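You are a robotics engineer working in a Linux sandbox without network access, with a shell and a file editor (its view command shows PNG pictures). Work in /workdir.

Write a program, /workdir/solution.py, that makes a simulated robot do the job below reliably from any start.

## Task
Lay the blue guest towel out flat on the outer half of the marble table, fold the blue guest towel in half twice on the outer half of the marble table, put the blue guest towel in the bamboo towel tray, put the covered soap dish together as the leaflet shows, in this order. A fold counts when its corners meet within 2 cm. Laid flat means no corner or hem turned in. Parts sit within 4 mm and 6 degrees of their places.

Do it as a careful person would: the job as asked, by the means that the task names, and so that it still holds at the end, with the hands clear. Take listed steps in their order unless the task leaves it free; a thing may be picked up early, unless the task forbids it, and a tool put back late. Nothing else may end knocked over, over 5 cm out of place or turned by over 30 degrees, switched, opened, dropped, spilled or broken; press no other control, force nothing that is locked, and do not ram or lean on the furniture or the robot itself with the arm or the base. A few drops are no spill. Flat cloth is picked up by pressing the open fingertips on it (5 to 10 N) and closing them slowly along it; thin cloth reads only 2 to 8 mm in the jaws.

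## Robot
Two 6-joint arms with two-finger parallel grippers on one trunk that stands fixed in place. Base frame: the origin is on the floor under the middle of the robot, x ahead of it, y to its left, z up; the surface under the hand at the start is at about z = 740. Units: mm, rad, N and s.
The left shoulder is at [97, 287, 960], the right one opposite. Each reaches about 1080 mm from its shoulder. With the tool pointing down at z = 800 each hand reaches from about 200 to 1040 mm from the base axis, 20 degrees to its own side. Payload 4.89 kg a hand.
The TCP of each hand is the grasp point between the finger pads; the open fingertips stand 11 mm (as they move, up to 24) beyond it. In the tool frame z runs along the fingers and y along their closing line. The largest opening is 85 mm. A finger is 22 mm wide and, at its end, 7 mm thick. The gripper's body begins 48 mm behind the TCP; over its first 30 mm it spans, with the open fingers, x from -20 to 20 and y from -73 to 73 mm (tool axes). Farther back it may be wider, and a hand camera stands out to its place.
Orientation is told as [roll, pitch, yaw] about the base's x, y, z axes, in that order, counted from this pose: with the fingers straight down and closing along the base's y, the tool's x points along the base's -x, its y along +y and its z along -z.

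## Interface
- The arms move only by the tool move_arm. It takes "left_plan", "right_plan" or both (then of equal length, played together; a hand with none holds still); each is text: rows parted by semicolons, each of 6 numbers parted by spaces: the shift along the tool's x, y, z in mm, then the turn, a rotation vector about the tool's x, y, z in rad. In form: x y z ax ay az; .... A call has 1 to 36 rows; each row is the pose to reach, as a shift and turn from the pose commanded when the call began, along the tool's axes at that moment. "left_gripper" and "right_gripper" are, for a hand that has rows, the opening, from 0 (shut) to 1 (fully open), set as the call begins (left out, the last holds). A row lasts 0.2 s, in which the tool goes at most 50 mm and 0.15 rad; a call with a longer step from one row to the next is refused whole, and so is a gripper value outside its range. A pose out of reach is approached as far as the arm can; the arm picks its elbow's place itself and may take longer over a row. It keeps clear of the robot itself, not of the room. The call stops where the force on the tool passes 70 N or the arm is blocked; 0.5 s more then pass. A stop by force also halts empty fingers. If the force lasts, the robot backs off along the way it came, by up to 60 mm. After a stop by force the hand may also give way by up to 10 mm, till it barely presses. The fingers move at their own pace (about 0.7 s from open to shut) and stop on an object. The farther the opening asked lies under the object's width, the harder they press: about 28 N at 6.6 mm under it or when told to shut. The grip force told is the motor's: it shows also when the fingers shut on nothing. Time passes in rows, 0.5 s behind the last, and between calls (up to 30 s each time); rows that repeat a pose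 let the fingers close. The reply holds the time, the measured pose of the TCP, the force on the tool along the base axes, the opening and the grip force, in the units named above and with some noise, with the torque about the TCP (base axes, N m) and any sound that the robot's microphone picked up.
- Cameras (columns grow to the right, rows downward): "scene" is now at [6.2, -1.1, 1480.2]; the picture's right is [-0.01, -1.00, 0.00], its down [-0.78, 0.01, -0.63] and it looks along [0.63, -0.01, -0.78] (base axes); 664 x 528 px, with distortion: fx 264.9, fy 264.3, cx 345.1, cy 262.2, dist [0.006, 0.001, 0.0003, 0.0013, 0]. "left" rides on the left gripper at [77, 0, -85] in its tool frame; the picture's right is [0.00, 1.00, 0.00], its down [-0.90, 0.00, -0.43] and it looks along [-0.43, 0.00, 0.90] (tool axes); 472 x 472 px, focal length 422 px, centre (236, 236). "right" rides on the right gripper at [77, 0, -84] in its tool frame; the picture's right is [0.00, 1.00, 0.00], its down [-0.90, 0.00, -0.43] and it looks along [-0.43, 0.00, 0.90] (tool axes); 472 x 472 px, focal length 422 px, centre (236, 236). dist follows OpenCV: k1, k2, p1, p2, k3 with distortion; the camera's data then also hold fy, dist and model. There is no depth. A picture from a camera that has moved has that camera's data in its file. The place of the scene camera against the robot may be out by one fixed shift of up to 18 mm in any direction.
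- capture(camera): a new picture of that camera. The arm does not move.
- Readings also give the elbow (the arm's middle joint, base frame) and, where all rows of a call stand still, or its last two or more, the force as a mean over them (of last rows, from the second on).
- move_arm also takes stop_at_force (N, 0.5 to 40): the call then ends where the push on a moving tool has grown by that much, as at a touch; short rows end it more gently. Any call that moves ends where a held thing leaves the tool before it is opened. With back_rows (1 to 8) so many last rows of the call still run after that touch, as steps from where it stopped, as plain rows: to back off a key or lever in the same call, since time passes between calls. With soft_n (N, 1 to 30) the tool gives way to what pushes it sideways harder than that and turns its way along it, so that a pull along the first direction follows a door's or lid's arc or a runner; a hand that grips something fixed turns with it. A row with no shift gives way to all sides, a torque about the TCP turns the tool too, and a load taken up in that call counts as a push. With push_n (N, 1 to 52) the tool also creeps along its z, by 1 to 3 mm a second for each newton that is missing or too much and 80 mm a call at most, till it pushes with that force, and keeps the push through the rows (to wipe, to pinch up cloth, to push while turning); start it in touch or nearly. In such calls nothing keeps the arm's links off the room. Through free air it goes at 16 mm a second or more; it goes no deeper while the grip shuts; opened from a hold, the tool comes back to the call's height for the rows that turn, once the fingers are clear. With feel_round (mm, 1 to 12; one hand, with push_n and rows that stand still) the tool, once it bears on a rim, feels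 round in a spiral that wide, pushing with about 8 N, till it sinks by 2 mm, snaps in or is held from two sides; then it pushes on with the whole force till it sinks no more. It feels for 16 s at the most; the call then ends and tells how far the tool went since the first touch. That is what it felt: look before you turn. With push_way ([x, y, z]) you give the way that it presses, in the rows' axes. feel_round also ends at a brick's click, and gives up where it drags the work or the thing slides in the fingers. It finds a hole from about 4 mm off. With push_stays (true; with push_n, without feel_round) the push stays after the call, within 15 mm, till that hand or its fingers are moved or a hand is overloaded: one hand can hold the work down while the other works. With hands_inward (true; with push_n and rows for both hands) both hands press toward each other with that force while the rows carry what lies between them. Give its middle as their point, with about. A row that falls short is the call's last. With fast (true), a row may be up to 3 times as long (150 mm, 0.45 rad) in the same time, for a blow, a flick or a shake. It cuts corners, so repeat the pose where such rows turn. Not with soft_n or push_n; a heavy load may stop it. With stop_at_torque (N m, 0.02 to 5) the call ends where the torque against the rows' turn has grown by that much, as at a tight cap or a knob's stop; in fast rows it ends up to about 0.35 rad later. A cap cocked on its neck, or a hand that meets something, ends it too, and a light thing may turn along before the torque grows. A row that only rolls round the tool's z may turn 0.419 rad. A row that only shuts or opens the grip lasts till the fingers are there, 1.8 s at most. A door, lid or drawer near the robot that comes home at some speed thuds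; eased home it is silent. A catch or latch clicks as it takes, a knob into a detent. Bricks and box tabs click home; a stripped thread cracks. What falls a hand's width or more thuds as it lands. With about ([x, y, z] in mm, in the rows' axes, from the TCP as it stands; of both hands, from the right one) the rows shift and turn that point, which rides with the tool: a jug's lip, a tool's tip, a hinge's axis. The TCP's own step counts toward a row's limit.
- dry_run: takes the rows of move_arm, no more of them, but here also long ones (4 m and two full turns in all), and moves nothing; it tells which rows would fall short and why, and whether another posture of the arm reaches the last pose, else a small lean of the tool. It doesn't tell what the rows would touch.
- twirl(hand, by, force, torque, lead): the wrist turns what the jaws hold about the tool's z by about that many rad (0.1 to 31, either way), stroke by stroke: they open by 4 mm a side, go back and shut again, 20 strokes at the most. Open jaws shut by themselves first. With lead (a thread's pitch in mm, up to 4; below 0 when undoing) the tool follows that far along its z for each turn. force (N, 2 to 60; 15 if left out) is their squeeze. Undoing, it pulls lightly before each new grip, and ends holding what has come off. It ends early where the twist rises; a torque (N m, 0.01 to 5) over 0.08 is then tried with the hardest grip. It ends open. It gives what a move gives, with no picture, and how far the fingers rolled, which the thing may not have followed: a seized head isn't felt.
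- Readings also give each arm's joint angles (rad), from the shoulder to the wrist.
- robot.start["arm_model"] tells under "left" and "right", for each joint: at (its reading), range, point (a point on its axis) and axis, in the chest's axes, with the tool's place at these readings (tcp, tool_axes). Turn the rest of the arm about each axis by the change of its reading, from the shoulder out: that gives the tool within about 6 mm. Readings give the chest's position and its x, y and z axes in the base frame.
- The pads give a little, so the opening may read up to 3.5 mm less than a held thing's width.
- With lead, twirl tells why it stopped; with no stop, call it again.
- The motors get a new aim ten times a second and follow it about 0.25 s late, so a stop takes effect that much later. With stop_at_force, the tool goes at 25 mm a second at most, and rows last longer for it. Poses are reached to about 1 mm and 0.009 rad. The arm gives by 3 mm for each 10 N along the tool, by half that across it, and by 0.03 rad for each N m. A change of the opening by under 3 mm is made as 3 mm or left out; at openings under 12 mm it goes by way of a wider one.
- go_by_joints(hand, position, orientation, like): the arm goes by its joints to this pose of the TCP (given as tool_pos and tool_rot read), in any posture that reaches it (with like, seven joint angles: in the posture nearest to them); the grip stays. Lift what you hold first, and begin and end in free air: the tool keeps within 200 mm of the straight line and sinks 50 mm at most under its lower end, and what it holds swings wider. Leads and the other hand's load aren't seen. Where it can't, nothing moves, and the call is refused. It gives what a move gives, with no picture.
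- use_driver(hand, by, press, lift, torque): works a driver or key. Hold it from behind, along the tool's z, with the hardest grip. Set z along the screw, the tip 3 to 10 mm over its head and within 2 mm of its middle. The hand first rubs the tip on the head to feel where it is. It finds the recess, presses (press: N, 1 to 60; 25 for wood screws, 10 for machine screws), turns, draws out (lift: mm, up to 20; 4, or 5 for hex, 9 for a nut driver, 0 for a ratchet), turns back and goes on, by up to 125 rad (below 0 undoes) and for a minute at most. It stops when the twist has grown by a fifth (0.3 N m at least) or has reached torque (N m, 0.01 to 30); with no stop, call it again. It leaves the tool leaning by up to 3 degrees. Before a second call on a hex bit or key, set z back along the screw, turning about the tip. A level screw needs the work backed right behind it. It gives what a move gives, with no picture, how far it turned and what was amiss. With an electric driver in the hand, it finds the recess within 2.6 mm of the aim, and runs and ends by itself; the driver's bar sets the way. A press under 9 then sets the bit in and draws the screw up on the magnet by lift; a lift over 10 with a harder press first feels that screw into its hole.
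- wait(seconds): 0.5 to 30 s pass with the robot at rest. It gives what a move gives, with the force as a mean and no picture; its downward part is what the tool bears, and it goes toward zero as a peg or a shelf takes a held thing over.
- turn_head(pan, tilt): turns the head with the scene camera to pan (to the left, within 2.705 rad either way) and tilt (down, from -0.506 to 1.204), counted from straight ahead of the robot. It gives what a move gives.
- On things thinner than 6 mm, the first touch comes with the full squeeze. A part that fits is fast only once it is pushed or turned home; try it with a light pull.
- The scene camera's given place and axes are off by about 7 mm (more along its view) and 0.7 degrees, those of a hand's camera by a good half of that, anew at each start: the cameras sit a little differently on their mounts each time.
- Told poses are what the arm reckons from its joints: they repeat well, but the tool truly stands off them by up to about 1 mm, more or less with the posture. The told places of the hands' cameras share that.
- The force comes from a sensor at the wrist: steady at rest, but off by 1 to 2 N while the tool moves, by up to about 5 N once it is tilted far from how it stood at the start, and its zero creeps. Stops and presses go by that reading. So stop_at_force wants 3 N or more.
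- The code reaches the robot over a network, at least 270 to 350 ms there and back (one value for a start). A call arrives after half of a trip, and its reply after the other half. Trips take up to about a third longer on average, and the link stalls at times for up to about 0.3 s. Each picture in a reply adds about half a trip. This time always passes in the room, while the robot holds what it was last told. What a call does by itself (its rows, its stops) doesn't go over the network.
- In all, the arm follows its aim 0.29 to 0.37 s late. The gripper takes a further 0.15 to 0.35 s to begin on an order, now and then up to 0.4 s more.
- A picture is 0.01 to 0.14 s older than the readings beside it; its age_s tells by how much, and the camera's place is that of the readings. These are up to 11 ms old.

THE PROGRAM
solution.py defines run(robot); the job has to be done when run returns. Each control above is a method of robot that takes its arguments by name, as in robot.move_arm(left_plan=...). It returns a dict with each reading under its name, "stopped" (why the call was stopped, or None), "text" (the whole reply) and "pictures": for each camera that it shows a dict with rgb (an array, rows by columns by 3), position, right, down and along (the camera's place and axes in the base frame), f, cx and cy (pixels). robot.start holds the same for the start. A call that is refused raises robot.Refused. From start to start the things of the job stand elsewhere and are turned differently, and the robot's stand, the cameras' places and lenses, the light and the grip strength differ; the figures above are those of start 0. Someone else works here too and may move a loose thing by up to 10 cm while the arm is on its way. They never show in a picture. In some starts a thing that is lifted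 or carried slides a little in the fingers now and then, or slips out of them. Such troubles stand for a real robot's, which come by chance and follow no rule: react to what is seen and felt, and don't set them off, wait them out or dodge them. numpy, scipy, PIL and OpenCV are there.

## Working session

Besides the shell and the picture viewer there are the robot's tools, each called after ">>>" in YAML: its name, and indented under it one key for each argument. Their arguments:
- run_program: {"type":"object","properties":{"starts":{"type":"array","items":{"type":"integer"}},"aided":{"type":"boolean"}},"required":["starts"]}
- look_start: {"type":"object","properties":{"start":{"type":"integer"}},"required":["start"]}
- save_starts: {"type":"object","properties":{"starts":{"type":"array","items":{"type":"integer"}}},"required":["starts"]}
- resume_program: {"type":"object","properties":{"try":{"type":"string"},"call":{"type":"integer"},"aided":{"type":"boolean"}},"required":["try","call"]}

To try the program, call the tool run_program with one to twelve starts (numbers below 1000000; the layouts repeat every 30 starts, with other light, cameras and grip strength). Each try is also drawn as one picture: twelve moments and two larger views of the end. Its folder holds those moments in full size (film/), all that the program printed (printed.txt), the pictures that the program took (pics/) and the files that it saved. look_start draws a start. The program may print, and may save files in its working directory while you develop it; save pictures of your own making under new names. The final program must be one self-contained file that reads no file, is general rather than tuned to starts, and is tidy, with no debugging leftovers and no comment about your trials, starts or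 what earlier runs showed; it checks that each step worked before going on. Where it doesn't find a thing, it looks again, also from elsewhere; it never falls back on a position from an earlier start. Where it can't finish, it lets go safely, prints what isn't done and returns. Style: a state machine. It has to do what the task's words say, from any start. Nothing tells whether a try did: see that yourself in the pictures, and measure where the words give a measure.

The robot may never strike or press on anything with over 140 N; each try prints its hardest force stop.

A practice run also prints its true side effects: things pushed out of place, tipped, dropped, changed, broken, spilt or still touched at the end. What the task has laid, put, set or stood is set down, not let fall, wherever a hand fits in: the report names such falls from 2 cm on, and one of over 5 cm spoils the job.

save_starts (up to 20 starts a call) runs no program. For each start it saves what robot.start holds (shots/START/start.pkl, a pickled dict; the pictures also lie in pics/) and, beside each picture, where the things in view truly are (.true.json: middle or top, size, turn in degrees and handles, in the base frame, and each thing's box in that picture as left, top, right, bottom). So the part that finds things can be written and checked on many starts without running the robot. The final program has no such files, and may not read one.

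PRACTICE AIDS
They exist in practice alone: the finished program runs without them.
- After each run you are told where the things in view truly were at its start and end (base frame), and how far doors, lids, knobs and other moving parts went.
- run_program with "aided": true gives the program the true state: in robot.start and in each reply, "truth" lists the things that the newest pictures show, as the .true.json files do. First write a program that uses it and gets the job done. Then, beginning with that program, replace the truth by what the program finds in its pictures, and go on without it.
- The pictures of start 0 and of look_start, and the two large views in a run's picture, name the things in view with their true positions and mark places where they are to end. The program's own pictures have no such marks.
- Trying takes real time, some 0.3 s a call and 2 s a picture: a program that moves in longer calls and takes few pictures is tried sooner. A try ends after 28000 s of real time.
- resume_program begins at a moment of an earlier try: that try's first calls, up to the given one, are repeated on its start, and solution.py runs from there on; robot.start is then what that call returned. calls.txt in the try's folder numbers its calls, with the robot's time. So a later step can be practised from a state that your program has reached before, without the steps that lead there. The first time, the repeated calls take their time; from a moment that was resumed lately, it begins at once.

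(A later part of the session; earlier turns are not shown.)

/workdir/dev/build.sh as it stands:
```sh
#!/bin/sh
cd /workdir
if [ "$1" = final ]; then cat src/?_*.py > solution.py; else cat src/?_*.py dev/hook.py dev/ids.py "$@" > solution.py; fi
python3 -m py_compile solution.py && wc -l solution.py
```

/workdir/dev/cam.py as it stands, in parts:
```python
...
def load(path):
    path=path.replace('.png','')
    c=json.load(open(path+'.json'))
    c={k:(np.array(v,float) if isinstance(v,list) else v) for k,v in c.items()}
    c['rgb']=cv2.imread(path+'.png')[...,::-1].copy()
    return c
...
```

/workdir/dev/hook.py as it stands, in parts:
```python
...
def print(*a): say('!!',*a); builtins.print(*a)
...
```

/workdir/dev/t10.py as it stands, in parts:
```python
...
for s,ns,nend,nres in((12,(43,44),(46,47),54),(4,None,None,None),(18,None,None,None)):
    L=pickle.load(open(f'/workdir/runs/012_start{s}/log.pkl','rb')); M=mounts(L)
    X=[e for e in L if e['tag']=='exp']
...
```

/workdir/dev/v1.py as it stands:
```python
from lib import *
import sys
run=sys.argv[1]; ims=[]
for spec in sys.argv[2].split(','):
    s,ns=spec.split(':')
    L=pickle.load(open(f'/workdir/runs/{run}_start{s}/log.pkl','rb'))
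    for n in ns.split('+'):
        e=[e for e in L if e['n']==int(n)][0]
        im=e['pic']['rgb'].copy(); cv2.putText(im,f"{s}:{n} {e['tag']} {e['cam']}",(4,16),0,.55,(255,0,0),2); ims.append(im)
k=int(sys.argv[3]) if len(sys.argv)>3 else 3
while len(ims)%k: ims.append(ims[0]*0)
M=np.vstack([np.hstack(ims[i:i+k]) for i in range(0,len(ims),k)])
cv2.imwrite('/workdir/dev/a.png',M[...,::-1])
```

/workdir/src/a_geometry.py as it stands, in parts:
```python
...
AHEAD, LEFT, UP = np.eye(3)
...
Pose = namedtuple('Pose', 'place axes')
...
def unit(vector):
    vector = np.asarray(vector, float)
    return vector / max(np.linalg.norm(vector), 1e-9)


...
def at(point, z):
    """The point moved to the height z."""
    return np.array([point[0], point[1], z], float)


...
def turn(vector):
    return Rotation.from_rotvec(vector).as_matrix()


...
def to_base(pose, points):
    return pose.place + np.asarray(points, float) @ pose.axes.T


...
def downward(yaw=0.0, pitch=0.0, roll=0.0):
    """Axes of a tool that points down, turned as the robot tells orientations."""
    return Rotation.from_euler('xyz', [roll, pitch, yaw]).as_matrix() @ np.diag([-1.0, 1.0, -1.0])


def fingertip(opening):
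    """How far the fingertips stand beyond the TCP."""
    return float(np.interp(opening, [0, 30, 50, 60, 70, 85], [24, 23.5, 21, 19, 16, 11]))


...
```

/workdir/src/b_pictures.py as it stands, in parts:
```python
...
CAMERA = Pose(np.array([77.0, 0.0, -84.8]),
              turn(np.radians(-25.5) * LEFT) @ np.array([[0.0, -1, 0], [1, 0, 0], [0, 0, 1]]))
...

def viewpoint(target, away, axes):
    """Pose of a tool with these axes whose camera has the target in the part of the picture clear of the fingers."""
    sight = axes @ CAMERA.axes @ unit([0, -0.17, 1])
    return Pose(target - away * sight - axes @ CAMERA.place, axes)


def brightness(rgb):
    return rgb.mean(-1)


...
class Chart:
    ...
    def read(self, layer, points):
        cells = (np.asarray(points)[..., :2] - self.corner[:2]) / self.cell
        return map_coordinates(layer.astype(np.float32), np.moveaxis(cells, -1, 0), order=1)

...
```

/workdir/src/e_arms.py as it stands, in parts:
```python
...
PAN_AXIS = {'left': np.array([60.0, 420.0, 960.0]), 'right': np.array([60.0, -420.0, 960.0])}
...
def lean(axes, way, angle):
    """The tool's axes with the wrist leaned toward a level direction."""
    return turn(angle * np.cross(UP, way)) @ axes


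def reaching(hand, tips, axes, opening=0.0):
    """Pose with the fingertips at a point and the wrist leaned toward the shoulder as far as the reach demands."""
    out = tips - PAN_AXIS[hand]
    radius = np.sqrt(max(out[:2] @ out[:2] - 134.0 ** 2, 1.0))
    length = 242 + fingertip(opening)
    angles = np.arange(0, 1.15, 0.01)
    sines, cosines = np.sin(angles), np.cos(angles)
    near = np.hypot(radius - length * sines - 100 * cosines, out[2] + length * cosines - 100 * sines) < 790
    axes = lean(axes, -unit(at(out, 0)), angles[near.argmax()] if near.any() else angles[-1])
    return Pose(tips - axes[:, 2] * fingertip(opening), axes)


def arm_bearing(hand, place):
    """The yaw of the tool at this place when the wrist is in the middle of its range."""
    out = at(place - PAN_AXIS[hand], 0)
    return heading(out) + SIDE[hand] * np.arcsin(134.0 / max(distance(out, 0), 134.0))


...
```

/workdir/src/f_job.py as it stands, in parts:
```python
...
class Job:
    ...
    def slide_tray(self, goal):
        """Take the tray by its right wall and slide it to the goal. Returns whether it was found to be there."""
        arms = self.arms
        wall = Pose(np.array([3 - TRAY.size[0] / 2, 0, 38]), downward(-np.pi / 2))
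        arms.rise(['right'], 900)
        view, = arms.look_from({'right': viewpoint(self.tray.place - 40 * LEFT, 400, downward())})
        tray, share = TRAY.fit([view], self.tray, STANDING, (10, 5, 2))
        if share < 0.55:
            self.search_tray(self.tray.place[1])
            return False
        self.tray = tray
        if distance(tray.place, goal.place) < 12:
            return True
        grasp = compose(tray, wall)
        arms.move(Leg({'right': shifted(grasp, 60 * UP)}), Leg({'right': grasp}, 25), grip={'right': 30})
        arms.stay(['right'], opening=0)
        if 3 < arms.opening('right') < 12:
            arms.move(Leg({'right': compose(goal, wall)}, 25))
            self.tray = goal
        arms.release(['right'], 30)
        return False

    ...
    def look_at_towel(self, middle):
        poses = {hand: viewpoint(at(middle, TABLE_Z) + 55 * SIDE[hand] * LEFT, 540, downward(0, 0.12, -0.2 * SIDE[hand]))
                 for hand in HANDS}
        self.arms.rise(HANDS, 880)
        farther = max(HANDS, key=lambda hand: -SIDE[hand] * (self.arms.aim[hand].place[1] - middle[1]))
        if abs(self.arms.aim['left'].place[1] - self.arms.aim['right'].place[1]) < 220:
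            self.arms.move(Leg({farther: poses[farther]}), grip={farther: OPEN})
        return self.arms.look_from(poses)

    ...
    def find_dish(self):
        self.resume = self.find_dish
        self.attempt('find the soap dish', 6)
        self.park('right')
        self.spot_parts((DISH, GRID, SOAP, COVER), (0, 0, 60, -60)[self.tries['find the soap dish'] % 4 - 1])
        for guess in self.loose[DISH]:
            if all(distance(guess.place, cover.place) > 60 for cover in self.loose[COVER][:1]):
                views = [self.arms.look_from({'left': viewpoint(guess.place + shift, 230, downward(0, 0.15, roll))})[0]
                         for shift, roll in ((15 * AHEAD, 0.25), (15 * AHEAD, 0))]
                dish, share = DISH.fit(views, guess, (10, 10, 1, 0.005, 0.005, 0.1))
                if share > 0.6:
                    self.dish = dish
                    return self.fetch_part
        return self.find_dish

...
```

View /workdir/dev/a.png

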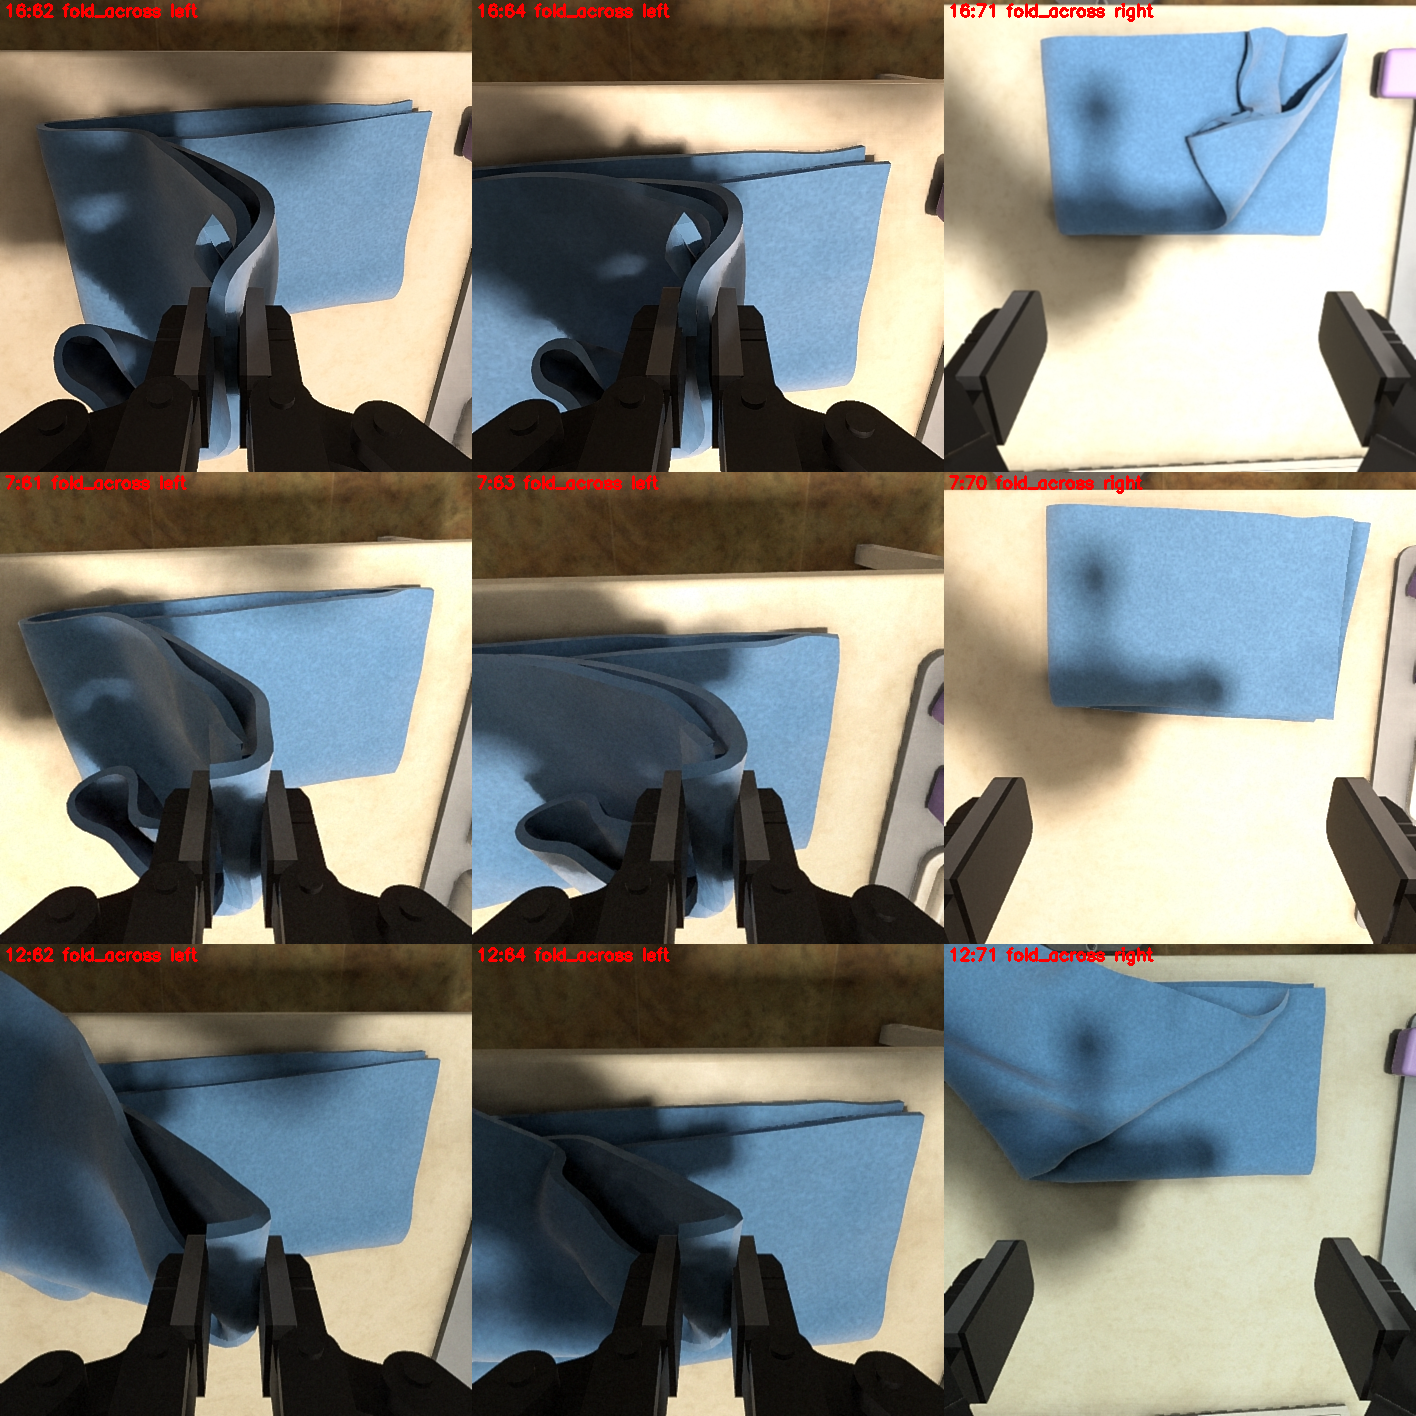

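```bash
cd /workdir; for s in 16 13; do echo "== $s"; awk '/^CARRY K/{f=1} /^DELTA K/{f=0} f' runs/014_start$s/log.txt | grep -v towel | cut -c1-150; done;  awk '/^CARRY A/{f=1} /^DELTA B/{f=0} f' runs/014_start0/log.txt | grep -v towel | cut -c1-150
```

```text
== 16
CARRY K [-67.5 -70.    0. ]
   72 141.6  7 r [511.5 185.1 784.1] F[0 0 1] w84.7  
   73 143.2  3 r [511.9 185.3 780.6] F[1 0 2] w84.7 push_n 
   74 144.8  3 r [511.7 185.3 777.8] F[0 0 2] w84.7 push_n 
   75 146.4  3 r [511.8 185.  775.7] F[1 1 2] w84.7 push_n 
   76 148.0  3 r [511.7 185.5 773.7] F[1 1 2] w84.7 push_n 
   77 151.0 10 r [444.4 115.3 770.1] F[2 2 5] w85.3 push_n 
RESULT slid [ 1  8 19] [-10   1  31] [ -5 -15  50] base [365 220 726] spread 24
   79 153.2  3 r [444.1 115.7 899.6] F[ 2  0 -1] w84.7  
   80 156.7 13 r [ 466.8 -421.3 1063. ] F[1 1 0] w84.7  
   81 160.2 12 l [374.4 288.4 865.5] F[ 0  0 -1] w85.3  
   83 164.3 12 l [372.7 192.8 742.6] F[ 0  0 -2] w85.3  
RESULT round [ 1  9 11] [-6  9 12] [-12  -7  25] base [368 219 720] spread 21
   85 166.5  3 l [373.8 198.  755.7] F[ 0  0 -2] w85.3  
   86 168.9  2 l [373.7 197.9 756.1] F[-1  0  1] w9.3  
    C pinched 9.3
RESULT pinched [-3 24 14] [-12  28  19] [-15  15  17] base [365 192 748] spread 30
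   88 175.0 23 l [ 608.5 -139.1 1017.8] F[ 0  0 -1] w9.3  
RESULT hanging [-4  0 28] [-13  -3  32] [-16  -7  20] base [ 601 -134 1009] spread 17
   90 181.4 24 l [478.2 104.7 778.3] F[ 0 -1 -1] w9.3  
RESULT laid [-3 19 19] [-13  23  26] [-15  11  21] base [470 101 769] spread 26
   92 183.8  1 l [478.3 104.8 778.3] F[ 0  0 -1] w44.1  
   93 185.5  3 l [478.2 136.5 808.9] F[ 0  0 -1] w44.1  
   94 187.1  2 l [478.4 136.5 899.4] F[ 0  0 -1] w44.1  
   95 190.1 10 l [ 468.5  537.1 1058.9] F[0 0 0] w44.1  
   96 193.5 12 r [564.9  17.  980. ] F[1 0 0] w84.7  
RESULT C K [ 0 26  0] [-11  23   2] [-19   8  12] base [473 116 743] spread 26
== 13
CARRY K [-63.6 -70.    0. ]
   72 134.4  7 r [494.5 251.8 782.7] F[0 0 0] w84.8  
   73 136.0  3 r [494.8 251.3 777.4] F[0 0 0] w84.8 push_n 
   74 137.6  3 r [494.6 251.4 771.9] F[0 0 1] w85.1 push_n 
   75 139.1  3 r [495.  251.6 768.1] F[0 0 2] w85.1 push_n 
   76 140.7  3 r [495.1 251.5 766.9] F[0 0 3] w85.1 push_n 
   77 143.7 10 r [431.4 182.3 765.2] F[1 1 5] w85.5 push_n 
RESULT slid [-11   9  23] [-22  13  39] [-14 -24  34] base [374 292 712] spread 38
   79 145.7  3 r [431.  181.9 898.2] F[0 0 0] w84.8  
   80 149.2 13 r [ 462.9 -353.4 1059. ] F[0 0 0] w84.8  
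   81 152.6 12 l [371.7 361.4 864.5] F[-1 -1  1] w85.1  
   83 156.5 12 l [370.3 265.7 743. ] F[-1 -1  0] w85.1  
RESULT round [-26 -10   9] [-39 -20  -1] [-43 -25  11] base [406 283 688] spread 50
   85 158.5  3 l [370.8 271.3 755.8] F[-1 -3  0] w85.1  
   86 161.3  2 l [370.9 271.1 755.8] F[-3 -2  0] w7.3  
    C pinched 7.3
RESULT pinched [-21 -55  42] [-50 -54  22] [-46 -61  22] base [392 303 696] spread 76
   88 167.5 23 l [ 606.4  -69.6 1018.3] F[0 0 0] w6.9  
RESULT hanging [ 67 -67 233] [ 32 -53 213] [-18 -66  64] base [540   0 760] spread 95
   90 173.8 24 l [475.6 172.3 776.9] F[ 0 -2  0] w6.3  
RESULT laid [-17 153  13] [-44 135   0] [-21 -31   0] base [493   2 743] spread 184
   92 176.0  1 l [475.7 172.2 777. ] F[-1 -2  0] w44.6  
   93 177.6  3 l [476.  205.  808.4] F[ 0 -2 -1] w44.6  
   94 179.1  3 l [475.3 205.3 900.1] F[-1 -2  0] w44.6  
   95 182.1 10 l [ 464.7  606.8 1059.7] F[ 0  0 -1] w44.6  
   96 185.4 12 r [562.2  85.2 978.2] F[ 0 -1 -1] w84.8  
RESULT C K [ -6 172   0] [-49 128   0] [-20 -33   0] base [493   1 743] spread 205
CARRY A L 227 W 150 yaw -0.0
   69 131.6  8 r [494.8 -20.  778.5] F[1 0 1] w60.1  
   70 133.2  3 r [494.6 -20.  775.5] F[1 0 2] w60.1 push_n push_way 
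   71 134.8  3 r [494.7 -20.5 774.5] F[ 0 -1  5] w60.5 push_n push_way 
   72 136.8  3 r [494.8 -20.6 773.5] F[ 0 -1  5] w49.6 push_n push_way 
   73 138.9  3 r [494.7 -20.6 771.5] F[ 0 -2  6] w38.0 push_n push_way 
   74 145.3  3 r [494.2 -20.8 769.3] F[-1 -2  8] w25.6 push_n push_way 
   75 148.2  2 r [494.7 -20.4 767.9] F[0 1 6] w10.7 push_n push_way 
    C pinched 10.7
RESULT pinched [3 6 5] [-3 16 11] [-3 -1 17] base [425 181 743] spread 17
   77 152.9 16 r [ 532.6   89.1 1007.2] F[0 0 0] w9.7  
RESULT hanging [15  4 -5] [20 13 -3] [13 19 22] base [457  86 777] spread 24
   79 158.9 22 r [ 533.5 -176.9  779.9] F[1 1 2] w9.2  
RESULT laid [15  8  6] [21 16 11] [13 -4 17] base [456  31 743] spread 26
   81 161.2  1 r [ 533.4 -177.3  779.7] F[0 1 1] w48.3  
   82 162.8  3 r [ 532.9 -202.5  816.7] F[0 1 1] w48.1  
   83 165.0  6 r [566.1 -72.2 980.6] F[0 1 0] w85.3  
RESULT C A [15  9  6] [21 17 11] [13 -3 17] base [456  30 743] spread 27
DELTA A [12  2] [24 -2] [18 -5] spread 19 -> 27
CARRY B L 231 W 148 yaw -1.6
   85 168.2  8 r [ 533.8 -176.3  777.9] F[1 0 2] w60.5  
   86 169.8  3 r [ 533.5 -176.3  775.8] F[0 0 1] w60.5 push_n push_way 
   87 171.4  3 r [ 533.6 -176.8  774.8] F[ 0 -1  5] w60.5 push_n push_way 
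   88 173.4  3 r [ 533.6 -176.9  773.3] F[ 0 -1  6] w50.0 push_n push_way 
   89 175.5  3 r [ 533.6 -176.8  771.6] F[ 0 -1  6] w38.4 push_n push_way 
   90 181.9  3 r [ 533.4 -176.8  769.8] F[-1 -1  7] w27.5 push_n push_way 
   91 185.0  2 r [ 534.5 -177.   770. ] F[1 1 8] w10.7 push_n push_way 
    C pinched 10.7
RESULT pinched [14  8  7] [21 16 12] [13 -5 16] base [458  25 743] spread 26
   93 190.5 20 r [ 535.   103.1 1006.6] F[ 2  0 -1] w9.2  
RESULT hanging [16 -1 -7] [ 22   5 -10] [15 23 13] base [459  77 787] spread 27
   95 196.8 24 r [ 533.9 -179.   780.3] F[0 2 4] w8.8  
RESULT laid [21 22  3] [30 32  8] [19  9 15] base [457  13 743] spread 44
   97 199.1  1 r [ 533.9 -179.2  779.2] F[0 1 1] w48.1  
   98 200.8  3 r [ 533.9 -204.6  816.4] F[0 1 1] w48.1  
   99 203.0  6 r [565.6 -70.3 979.9] F[0 1 0] w84.8  
RESULT C B [21 22  3] [30 33  8] [19  9 15] base [457  13 743] spread 45
```

```bash
cd /workdir/dev; python3 v1.py 014 16:82+84+87+91+97,0:68+76+80+84+100,2:69,18:69 4 2>&1 | tail -1; grep -n "STACK" ../runs/014_start{0,2,18}/log.txt
```

```text
IndexError: list index out of range
../runs/014_start0/log.txt:84:STACK at call 68
../runs/014_start2/log.txt:86:STACK at call 70
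../runs/014_start18/log.txt:87:STACK at call 72
```

```bash
cd /workdir/dev; python3 v1.py 014 16:82+84+87+91+97,0:68+76+78+84+100,2:70,18:72 4 2>&1 | tail -1; python3 -c "
import cv2; im=cv2.imread('a.png'); cv2.imwrite('a.png',cv2.resize(im,None,fx=.8,fy=.8,interpolation=cv2.INTER_AREA))"
```

```text
(no output)
```

View /workdir/dev/a.png

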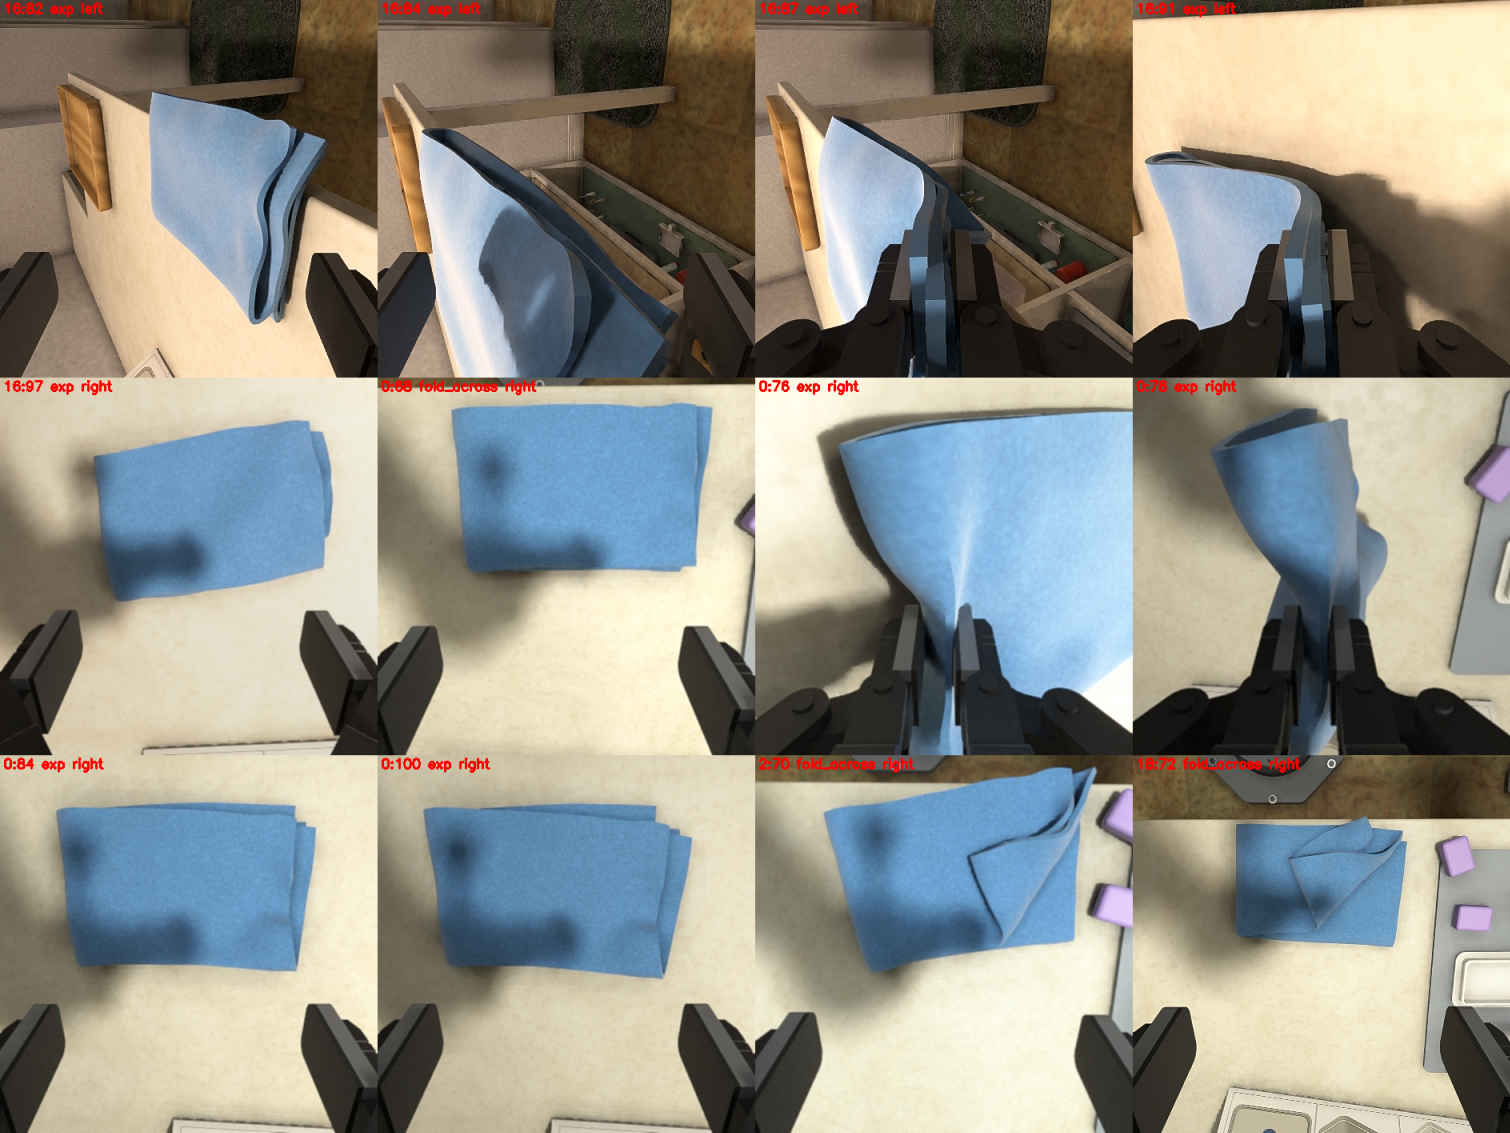

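```bash
mkdir -p /workdir/sim; cd /workdir/sim; cat > s0.py <<'E'
import mujoco,numpy as np,time,sys
print(mujoco.__version__)
def xml(nx=11,ny=16,dt=.002,young=3e4,solver='CG',it=30,cone='pyramidal',integ='Euler'):
    return f'''<mujoco><option timestep="{dt}" solver="{solver}" iterations="{it}" tolerance="1e-6" jacobian="sparse" cone="{cone}" integrator="{integ}"/><size memory="200M"/>
<worldbody><geom type="box" size=".5 .7 .02" pos="0 0 -.02" friction=".4"/>
<flexcomp name="c" type="grid" count="{nx} {ny} 1" spacing="{.294/(nx-1)} {.444/(ny-1)} .01" pos="0 0 .0035" radius=".003" mass=".06" dim="2">
<contact condim="3" friction=".6" selfcollide="auto" internal="false" solref=".005 1"/><edge equality="true" damping="0.0" solref=".005 1"/>
<elasticity young="{young}" poisson="0" thickness=".003" elastic2d="bend" damping="0.0"/></flexcomp></worldbody></mujoco>'''
def folded(X):
    X=X.copy()
    for ax,r,z0 in((0,.0035,.0035),(1,.0105,.0035)):
        s=X[:,ax]*(1 if ax==0 else -1); h=X[:,2]-z0; rr=r-h; half=np.pi*r/2
        a=np.clip((s+half)/r,0,np.pi); u=np.where(s<-half,s,np.where(s>half,-s,-half+rr*np.sin(a)))
        X[:,2]=z0+r-rr*np.cos(a); X[:,ax]=u*(1 if ax==0 else -1)
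    return X
for kw in({},dict(solver='Newton',it=10),dict(nx=13,ny=19),dict(dt=.004)):
    m=mujoco.MjModel.from_xml_string(xml(**kw)); d=mujoco.MjData(m); mujoco.mj_forward(m,d)
    X=d.flexvert_xpos.copy(); t=time.time()
    for _ in range(250): mujoco.mj_step(m,d)
    print(kw,'flat %.2f s/s'%((time.time()-t)/(250*m.opt.timestep)),d.ncon,end=' ')
    d.qpos[:]=(folded(X)-X).ravel(); d.qvel[:]=0; t=time.time()
    for _ in range(250): mujoco.mj_step(m,d)
    P=d.flexvert_xpos; print('stack %.2f s/s'%((time.time()-t)/(250*m.opt.timestep)),d.ncon,np.round(P[[0,-1]]*1000),np.abs(d.qvel).max())
E
timeout 500 python3 s0.py; python3 -c "import numba" ; pip list 2>/dev/null | head -60 | tr '\n' ';' | tr -s ' '
```

```text
3.10.0
{} flat 0.44 s/s 50 stack 1.02 s/s 100 [[-219.  202.    3.]
 [-136.  235.    4.]] 0.1586521856244232
{'solver': 'Newton', 'it': 10} flat 1.82 s/s 50 stack 6.06 s/s 100 [[-219.  206.    3.]
 [-134.  236.    4.]] 0.2525903796362048
{'nx': 13, 'ny': 19} flat 0.62 s/s 50 stack 2.08 s/s 100 [[-196.  196.    3.]
 [-135.  234.    3.]] 0.347598713098512
{'dt': 0.004} flat 0.22 s/s 50 stack 0.91 s/s 100 [[-199.  217.    1.]
 [-134.  232.    0.]] 0.5285049673277152Traceback (most recent call last):
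  File "<string>", line 1, in <module>
    import numba
ModuleNotFoundError: No module named 'numba'
```

```bash
cd /workdir; python3 - <<'E'
p='src/e_arms.py'; s=open(p).read()
a=s.index("def reaching("); b=s.index("def arm_bearing(")
s=s[:a]+'''def stretch(hand, pose):
    """How far the arm's first wrist joint is from the shoulder at this pose."""
    wrist = to_base(pose, -242 * UP)
    forward, aside = turn(arm_bearing(hand, wrist) * UP).T[:2]
    out = wrist - 100 * unit(np.cross(pose.axes[:, 2], aside)) - PAN_AXIS[hand]
    return np.hypot(out @ forward, out[2])


def aiming(hand, own, point, axes):
    """Pose that has a point of the tool at a point of the room, leaned toward the shoulder as the reach demands."""
    for angle in np.arange(0, 1.15, 0.02):
        leaned = lean(axes, unit(at(PAN_AXIS[hand] - point, 0)), angle)
        pose = Pose(point - leaned @ own, leaned)
        if stretch(hand, pose) < 790:
            break
    return pose


def reaching(hand, tips, axes, opening=0.0):
    """Pose with the fingertips at a point."""
    return aiming(hand, fingertip(opening) * UP, tips, axes)


def viewpoint(hand, target, away, axes):
    """Pose whose camera has the target in the part of the picture that is clear of the fingers."""
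    return aiming(hand, to_base(CAMERA, away * unit([0, -0.17, 1])), target, axes)


'''+s[b:]
open(p,'w').write(s)
p='src/b_pictures.py'; s=open(p).read()
a=s.index("def viewpoint("); b=s.index("def brightness(")
s=s[:a]+s[b:]; open(p,'w').write(s)
p='src/f_job.py'; s=open(p).read()
import re
s=s.replace("{'right': viewpoint(","{'right': viewpoint('right', ").replace("{'left': viewpoint(","{'left': viewpoint('left', ").replace("{hand: viewpoint(","{hand: viewpoint(hand, ")
open(p,'w').write(s)
E
grep -n "viewpoint" src/*.py | cut -c1-140; dev/build.sh; python3 - <<'E'
import sys; sys.path.insert(0,'/workdir/dev')
from lib import *
print(stretch('right',Pose(np.array([535.7,94.4,1003.7]),downward(0,0,-.951))), stretch('right',Pose(np.array([588.4,244.4,982.6]),downward(0.019,.19,0))),stretch('right',Pose(np.array([471.4,250.3,782.1]),downward(0,0,-.3))))
E
cat runs/014_start16/calls.txt | sed -n 50,58p | cut -c1-150; grep -h "front" runs/014_start*/log.txt | head -3
```

```text
src/e_arms.py:48:def viewpoint(hand, target, away, axes):
src/f_job.py:150:        view, = arms.look_from({'right': viewpoint('right', self.tray.place - 40 * LEFT, 400, downward())})
src/f_job.py:183:        poses = {hand: viewpoint(hand, at(middle, TABLE_Z) + 55 * SIDE[hand] * LEFT, 540, downward(0, 0.12, -0.2 * SIDE[han
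src/f_job.py:295:        views = self.arms.look_from({hand: viewpoint(hand, at(places[hand], z) - 40 * SIDE[hand] * along, away,
src/f_job.py:410:            view, = self.arms.look_from({'right': viewpoint('right', at(middle, floor), away, downward(0, 0.2))})
src/f_job.py:472:                views = [self.arms.look_from({'left': viewpoint('left', guess.place + shift, 230, downward(0, 0.15, roll))}
src/f_job.py:583:        view, = arms.look_from({'left': viewpoint('left', DISH.middle(self.dish), away, downward(heading(-axes[:, 0]), 0))}
1537 solution.py
816.6683923878026 817.1871336031395 744.4308686296964
50 95.8 s move_arm
51 97.8 s move_arm
52 99.6 s move_arm
53 101.6 s move_arm
54 102.0 s capture
55 102.7 s capture
56 105.7 s move_arm
57 108.9 s move_arm
58 110.7 s move_arm
    front 398 limit 239
    front 446 limit 408
    front 396 limit 347
```

```bash
cd /workdir; for r in 011 012; do f=$(ls -d runs/${r}_start*|head -1); grep -n -E "^(FIRST|SECOND)|^F[12]V|^VAR|^FV" -A1 $f/solution.py | cut -c1-260; for d in runs/${r}_start*; do echo -n "$d "; grep -h -E "^start|RESULT F" $d/log.txt | sed 's/base.*spread/sp/; s/base.*//' | tr '\n' ' ' | cut -c1-200; echo; done; done; for d in runs/013_start*; do echo -n "$d "; grep -h -E "RESULT F" $d/log.txt | sed 's/base.*spread/sp/; s/base.*//' | tr '\n' ' ' | cut -c1-200; echo; done
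```

```text
794:FIRST_FOLD = dict(opening=52.0, inset=35.0, bias=5.0, hang=128.0, run=80.0, way=-1.0)
795:SECOND_FOLD = dict(opening=70.0, bias=7.0, run=100.0)
796-STOWING = dict(opening=70.0, depth=52.0, run=75.0, tilt=0.1)
runs/011_start0 start 0 

runs/011_start1 start 1 

runs/011_start11 start 11 

runs/011_start12 start 12 

runs/011_start21 start 21 

runs/011_start25 start 25 

runs/011_start26 start 26 

runs/011_start29 start 29 

runs/011_start3 start 3 

runs/011_start4 start 4 

runs/011_start5 start 5 

runs/011_start8 start 8 

794:FIRST_FOLD = dict(opening=52.0, inset=35.0, bias=5.0, hang=128.0, run=80.0, way=-1.0)
795:SECOND_FOLD = dict(opening=70.0, bias=7.0, run=100.0)
796-STOWING = dict(opening=70.0, depth=52.0, run=75.0, tilt=0.1)
--
1437:VAR={0:('A','diag',0,'mid','fold'),12:('A','edge',0,'side','fold'),4:('A','edge',.5,'mid','hem'),1:('A','diag',.5,'diag','two'),
1438-     3:('B','diag',0,'diag','two'),13:('B','edge',0,'edge','fold'),2:('B','diag',.4,'diag','fold'),7:('B','edge',.5,'edge','two'),
runs/012_start0 start 0 ('A', 'diag', 0, 'mid', 'fold') 

runs/012_start1 start 1 ('A', 'diag', 0.5, 'diag', 'two') RESULT F1 [ 2. -7. 20.] [7. 5. 8.] 

runs/012_start12 start 12 ('A', 'edge', 0, 'side', 'fold') RESULT F1 [ 16. -11.   9.] [ 0.  6. 15.] RESULT F2 [[16.0, -10.0, 6.0], [12.0, 6.0, 13.0], [7.0, -6.0, 17.0]] spread 19 

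runs/012_start13 start 13 ('B', 'edge', 0, 'edge', 'fold') RESULT F1 [-1.  4. 20.] [ 4. -6.  7.] RESULT F2 [[5.0, -5.0, 5.0], [-12.0, 1.0, 4.0], [196.0, 104.0, 4.0]] spread 232 

runs/012_start16 start 16 ('B', 'diag', 0, 'edge', 'hem') 

runs/012_start18 start 18 ('A', 'ridge', 0.5, 'side', 'two') 

runs/012_start2 start 2 ('B', 'diag', 0.4, 'diag', 'fold') 

runs/012_start24 start 24 ('A', 'edge', 0.9, 'side', 'hem') 

runs/012_start27 start 27 ('A', 'diag', 0, 'diag', 'fold') RESULT F1 [  9. -14.  24.] [ 5. 19.  7.] RESULT F2 [[2.0, -8.0, 11.0], [7.0, 0.0, 16.0], [22.0, -25.0, 33.0]] spread 33 

runs/012_start3 start 3 ('B', 'diag', 0, 'diag', 'two') RESULT F1 [ 0. 28. 19.] [ 7. 20.  3.] RESULT F2 [[9.0, 19.0, 2.0], [0.0, 28.0, 5.0], [242.0, 65.0, 20.0]] spread 251 

runs/012_start4 start 4 ('A', 'edge', 0.5, 'mid', 'hem') RESULT F1 [12. -3.  7.] [-2.  2. 15.] 

runs/012_start7 start 7 ('B', 'edge', 0.5, 'edge', 'two') RESULT F1 [-1.  1. 17.] [ 6. -9.  7.] RESULT F2 [[6.0, -9.0, 6.0], [-19.0, -2.0, 10.0], [6.0, -5.0, 23.0]] spread 26 

runs/013_start0 RESULT F1 left [-4  3  8] right [-11   4  12]  RESULT F2 [-4  3  6] [-3 18  9] [-3  2 18] sp 18 

runs/013_start1 RESULT F1 left [-1 10  7] right [-14  10  12]  

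runs/013_start12 RESULT F1 left [ 0 -1 15] right [-8  4 12]  RESULT F2 [0 1 6] [-8 17 11] [-9 -2 22] sp 19 

runs/013_start13 RESULT F1 left [-3  6  8] right [-15   4  11]  RESULT F2 [-3  5  5] [-4 28  3] [ 1 14 17] sp 28 

runs/013_start16 RESULT F1 left [-1  5 10] right [-15   3  12]  RESULT F2 [-1  3  5] [-2 39  1] [10 20 21] sp 39 

runs/013_start18 RESULT F1 left [ 1  2 12] right [-12   7  13]  RESULT F2 [1 3 6] [ 1 27  9] [ 4 13 16] sp 27 

runs/013_start2 RESULT F1 left [ 1  2 21] right [-9  5 11]  RESULT F2 [-3  5  6] [-4 29 17] [-1 15 23] sp 29 

runs/013_start24 RESULT F1 left [-1  7 10] right [-4  5  4]  RESULT F2 [0 6 6] [-4 22 14] [-8  3 16] sp 22 

runs/013_start27 RESULT F1 left [-7  0  8] right [-10   2  12]  RESULT F2 [-8  1  5] [-7 32  3] [-9 18 16] sp 33 

runs/013_start3 RESULT F1 left [ 7 -1 14] right [-5  8 13]  

runs/013_start4 RESULT F1 left [-2  6  9] right [-25   7   6]  RESULT F2 [-2  7  6] [ 2  2 12] [ -44 -219  -38] sp 230 

runs/013_start7 RESULT F1 left [-5  6  8] right [-12   2  11]  RESULT F2 [-5  7  5] [-6 35  2] [-6 14 15] sp 36 
```

```bash
cd /workdir/dev; cat > v2.py <<'E'
# last picture with a given tag from each start of some runs, cropped montage
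import sys,pickle,glob,cv2,numpy as np
tag=sys.argv[2]; idx=int(sys.argv[3]); sc=float(sys.argv[4]) if len(sys.argv)>4 else .55; ims=[]
for run in sys.argv[1].split(','):
  for d in sorted(glob.glob(f'/workdir/runs/{run}*')):
    try: L=[e for e in pickle.load(open(d+'/log.pkl','rb')) if e['tag']==tag]
    except Exception: continue
    if len(L)<=max(idx,-idx-1): continue
    im=cv2.resize(L[idx]['pic']['rgb'][:330],None,fx=sc,fy=sc,interpolation=cv2.INTER_AREA); cv2.putText(im,d.split('/')[-1].replace('start','')+':%d'%L[idx]['n'],(4,14),0,.5,(255,0,0),2); ims.append(im)
k=int(1560//ims[0].shape[1])
while len(ims)%k: ims.append(ims[0]*0)
cv2.imwrite('/workdir/dev/a.png',np.vstack([np.hstack(ims[i:i+k]) for i in range(0,len(ims),k)])[...,::-1])
E
python3 v2.py 012,013,014 fold_across -1
```

```text
(no output)
```

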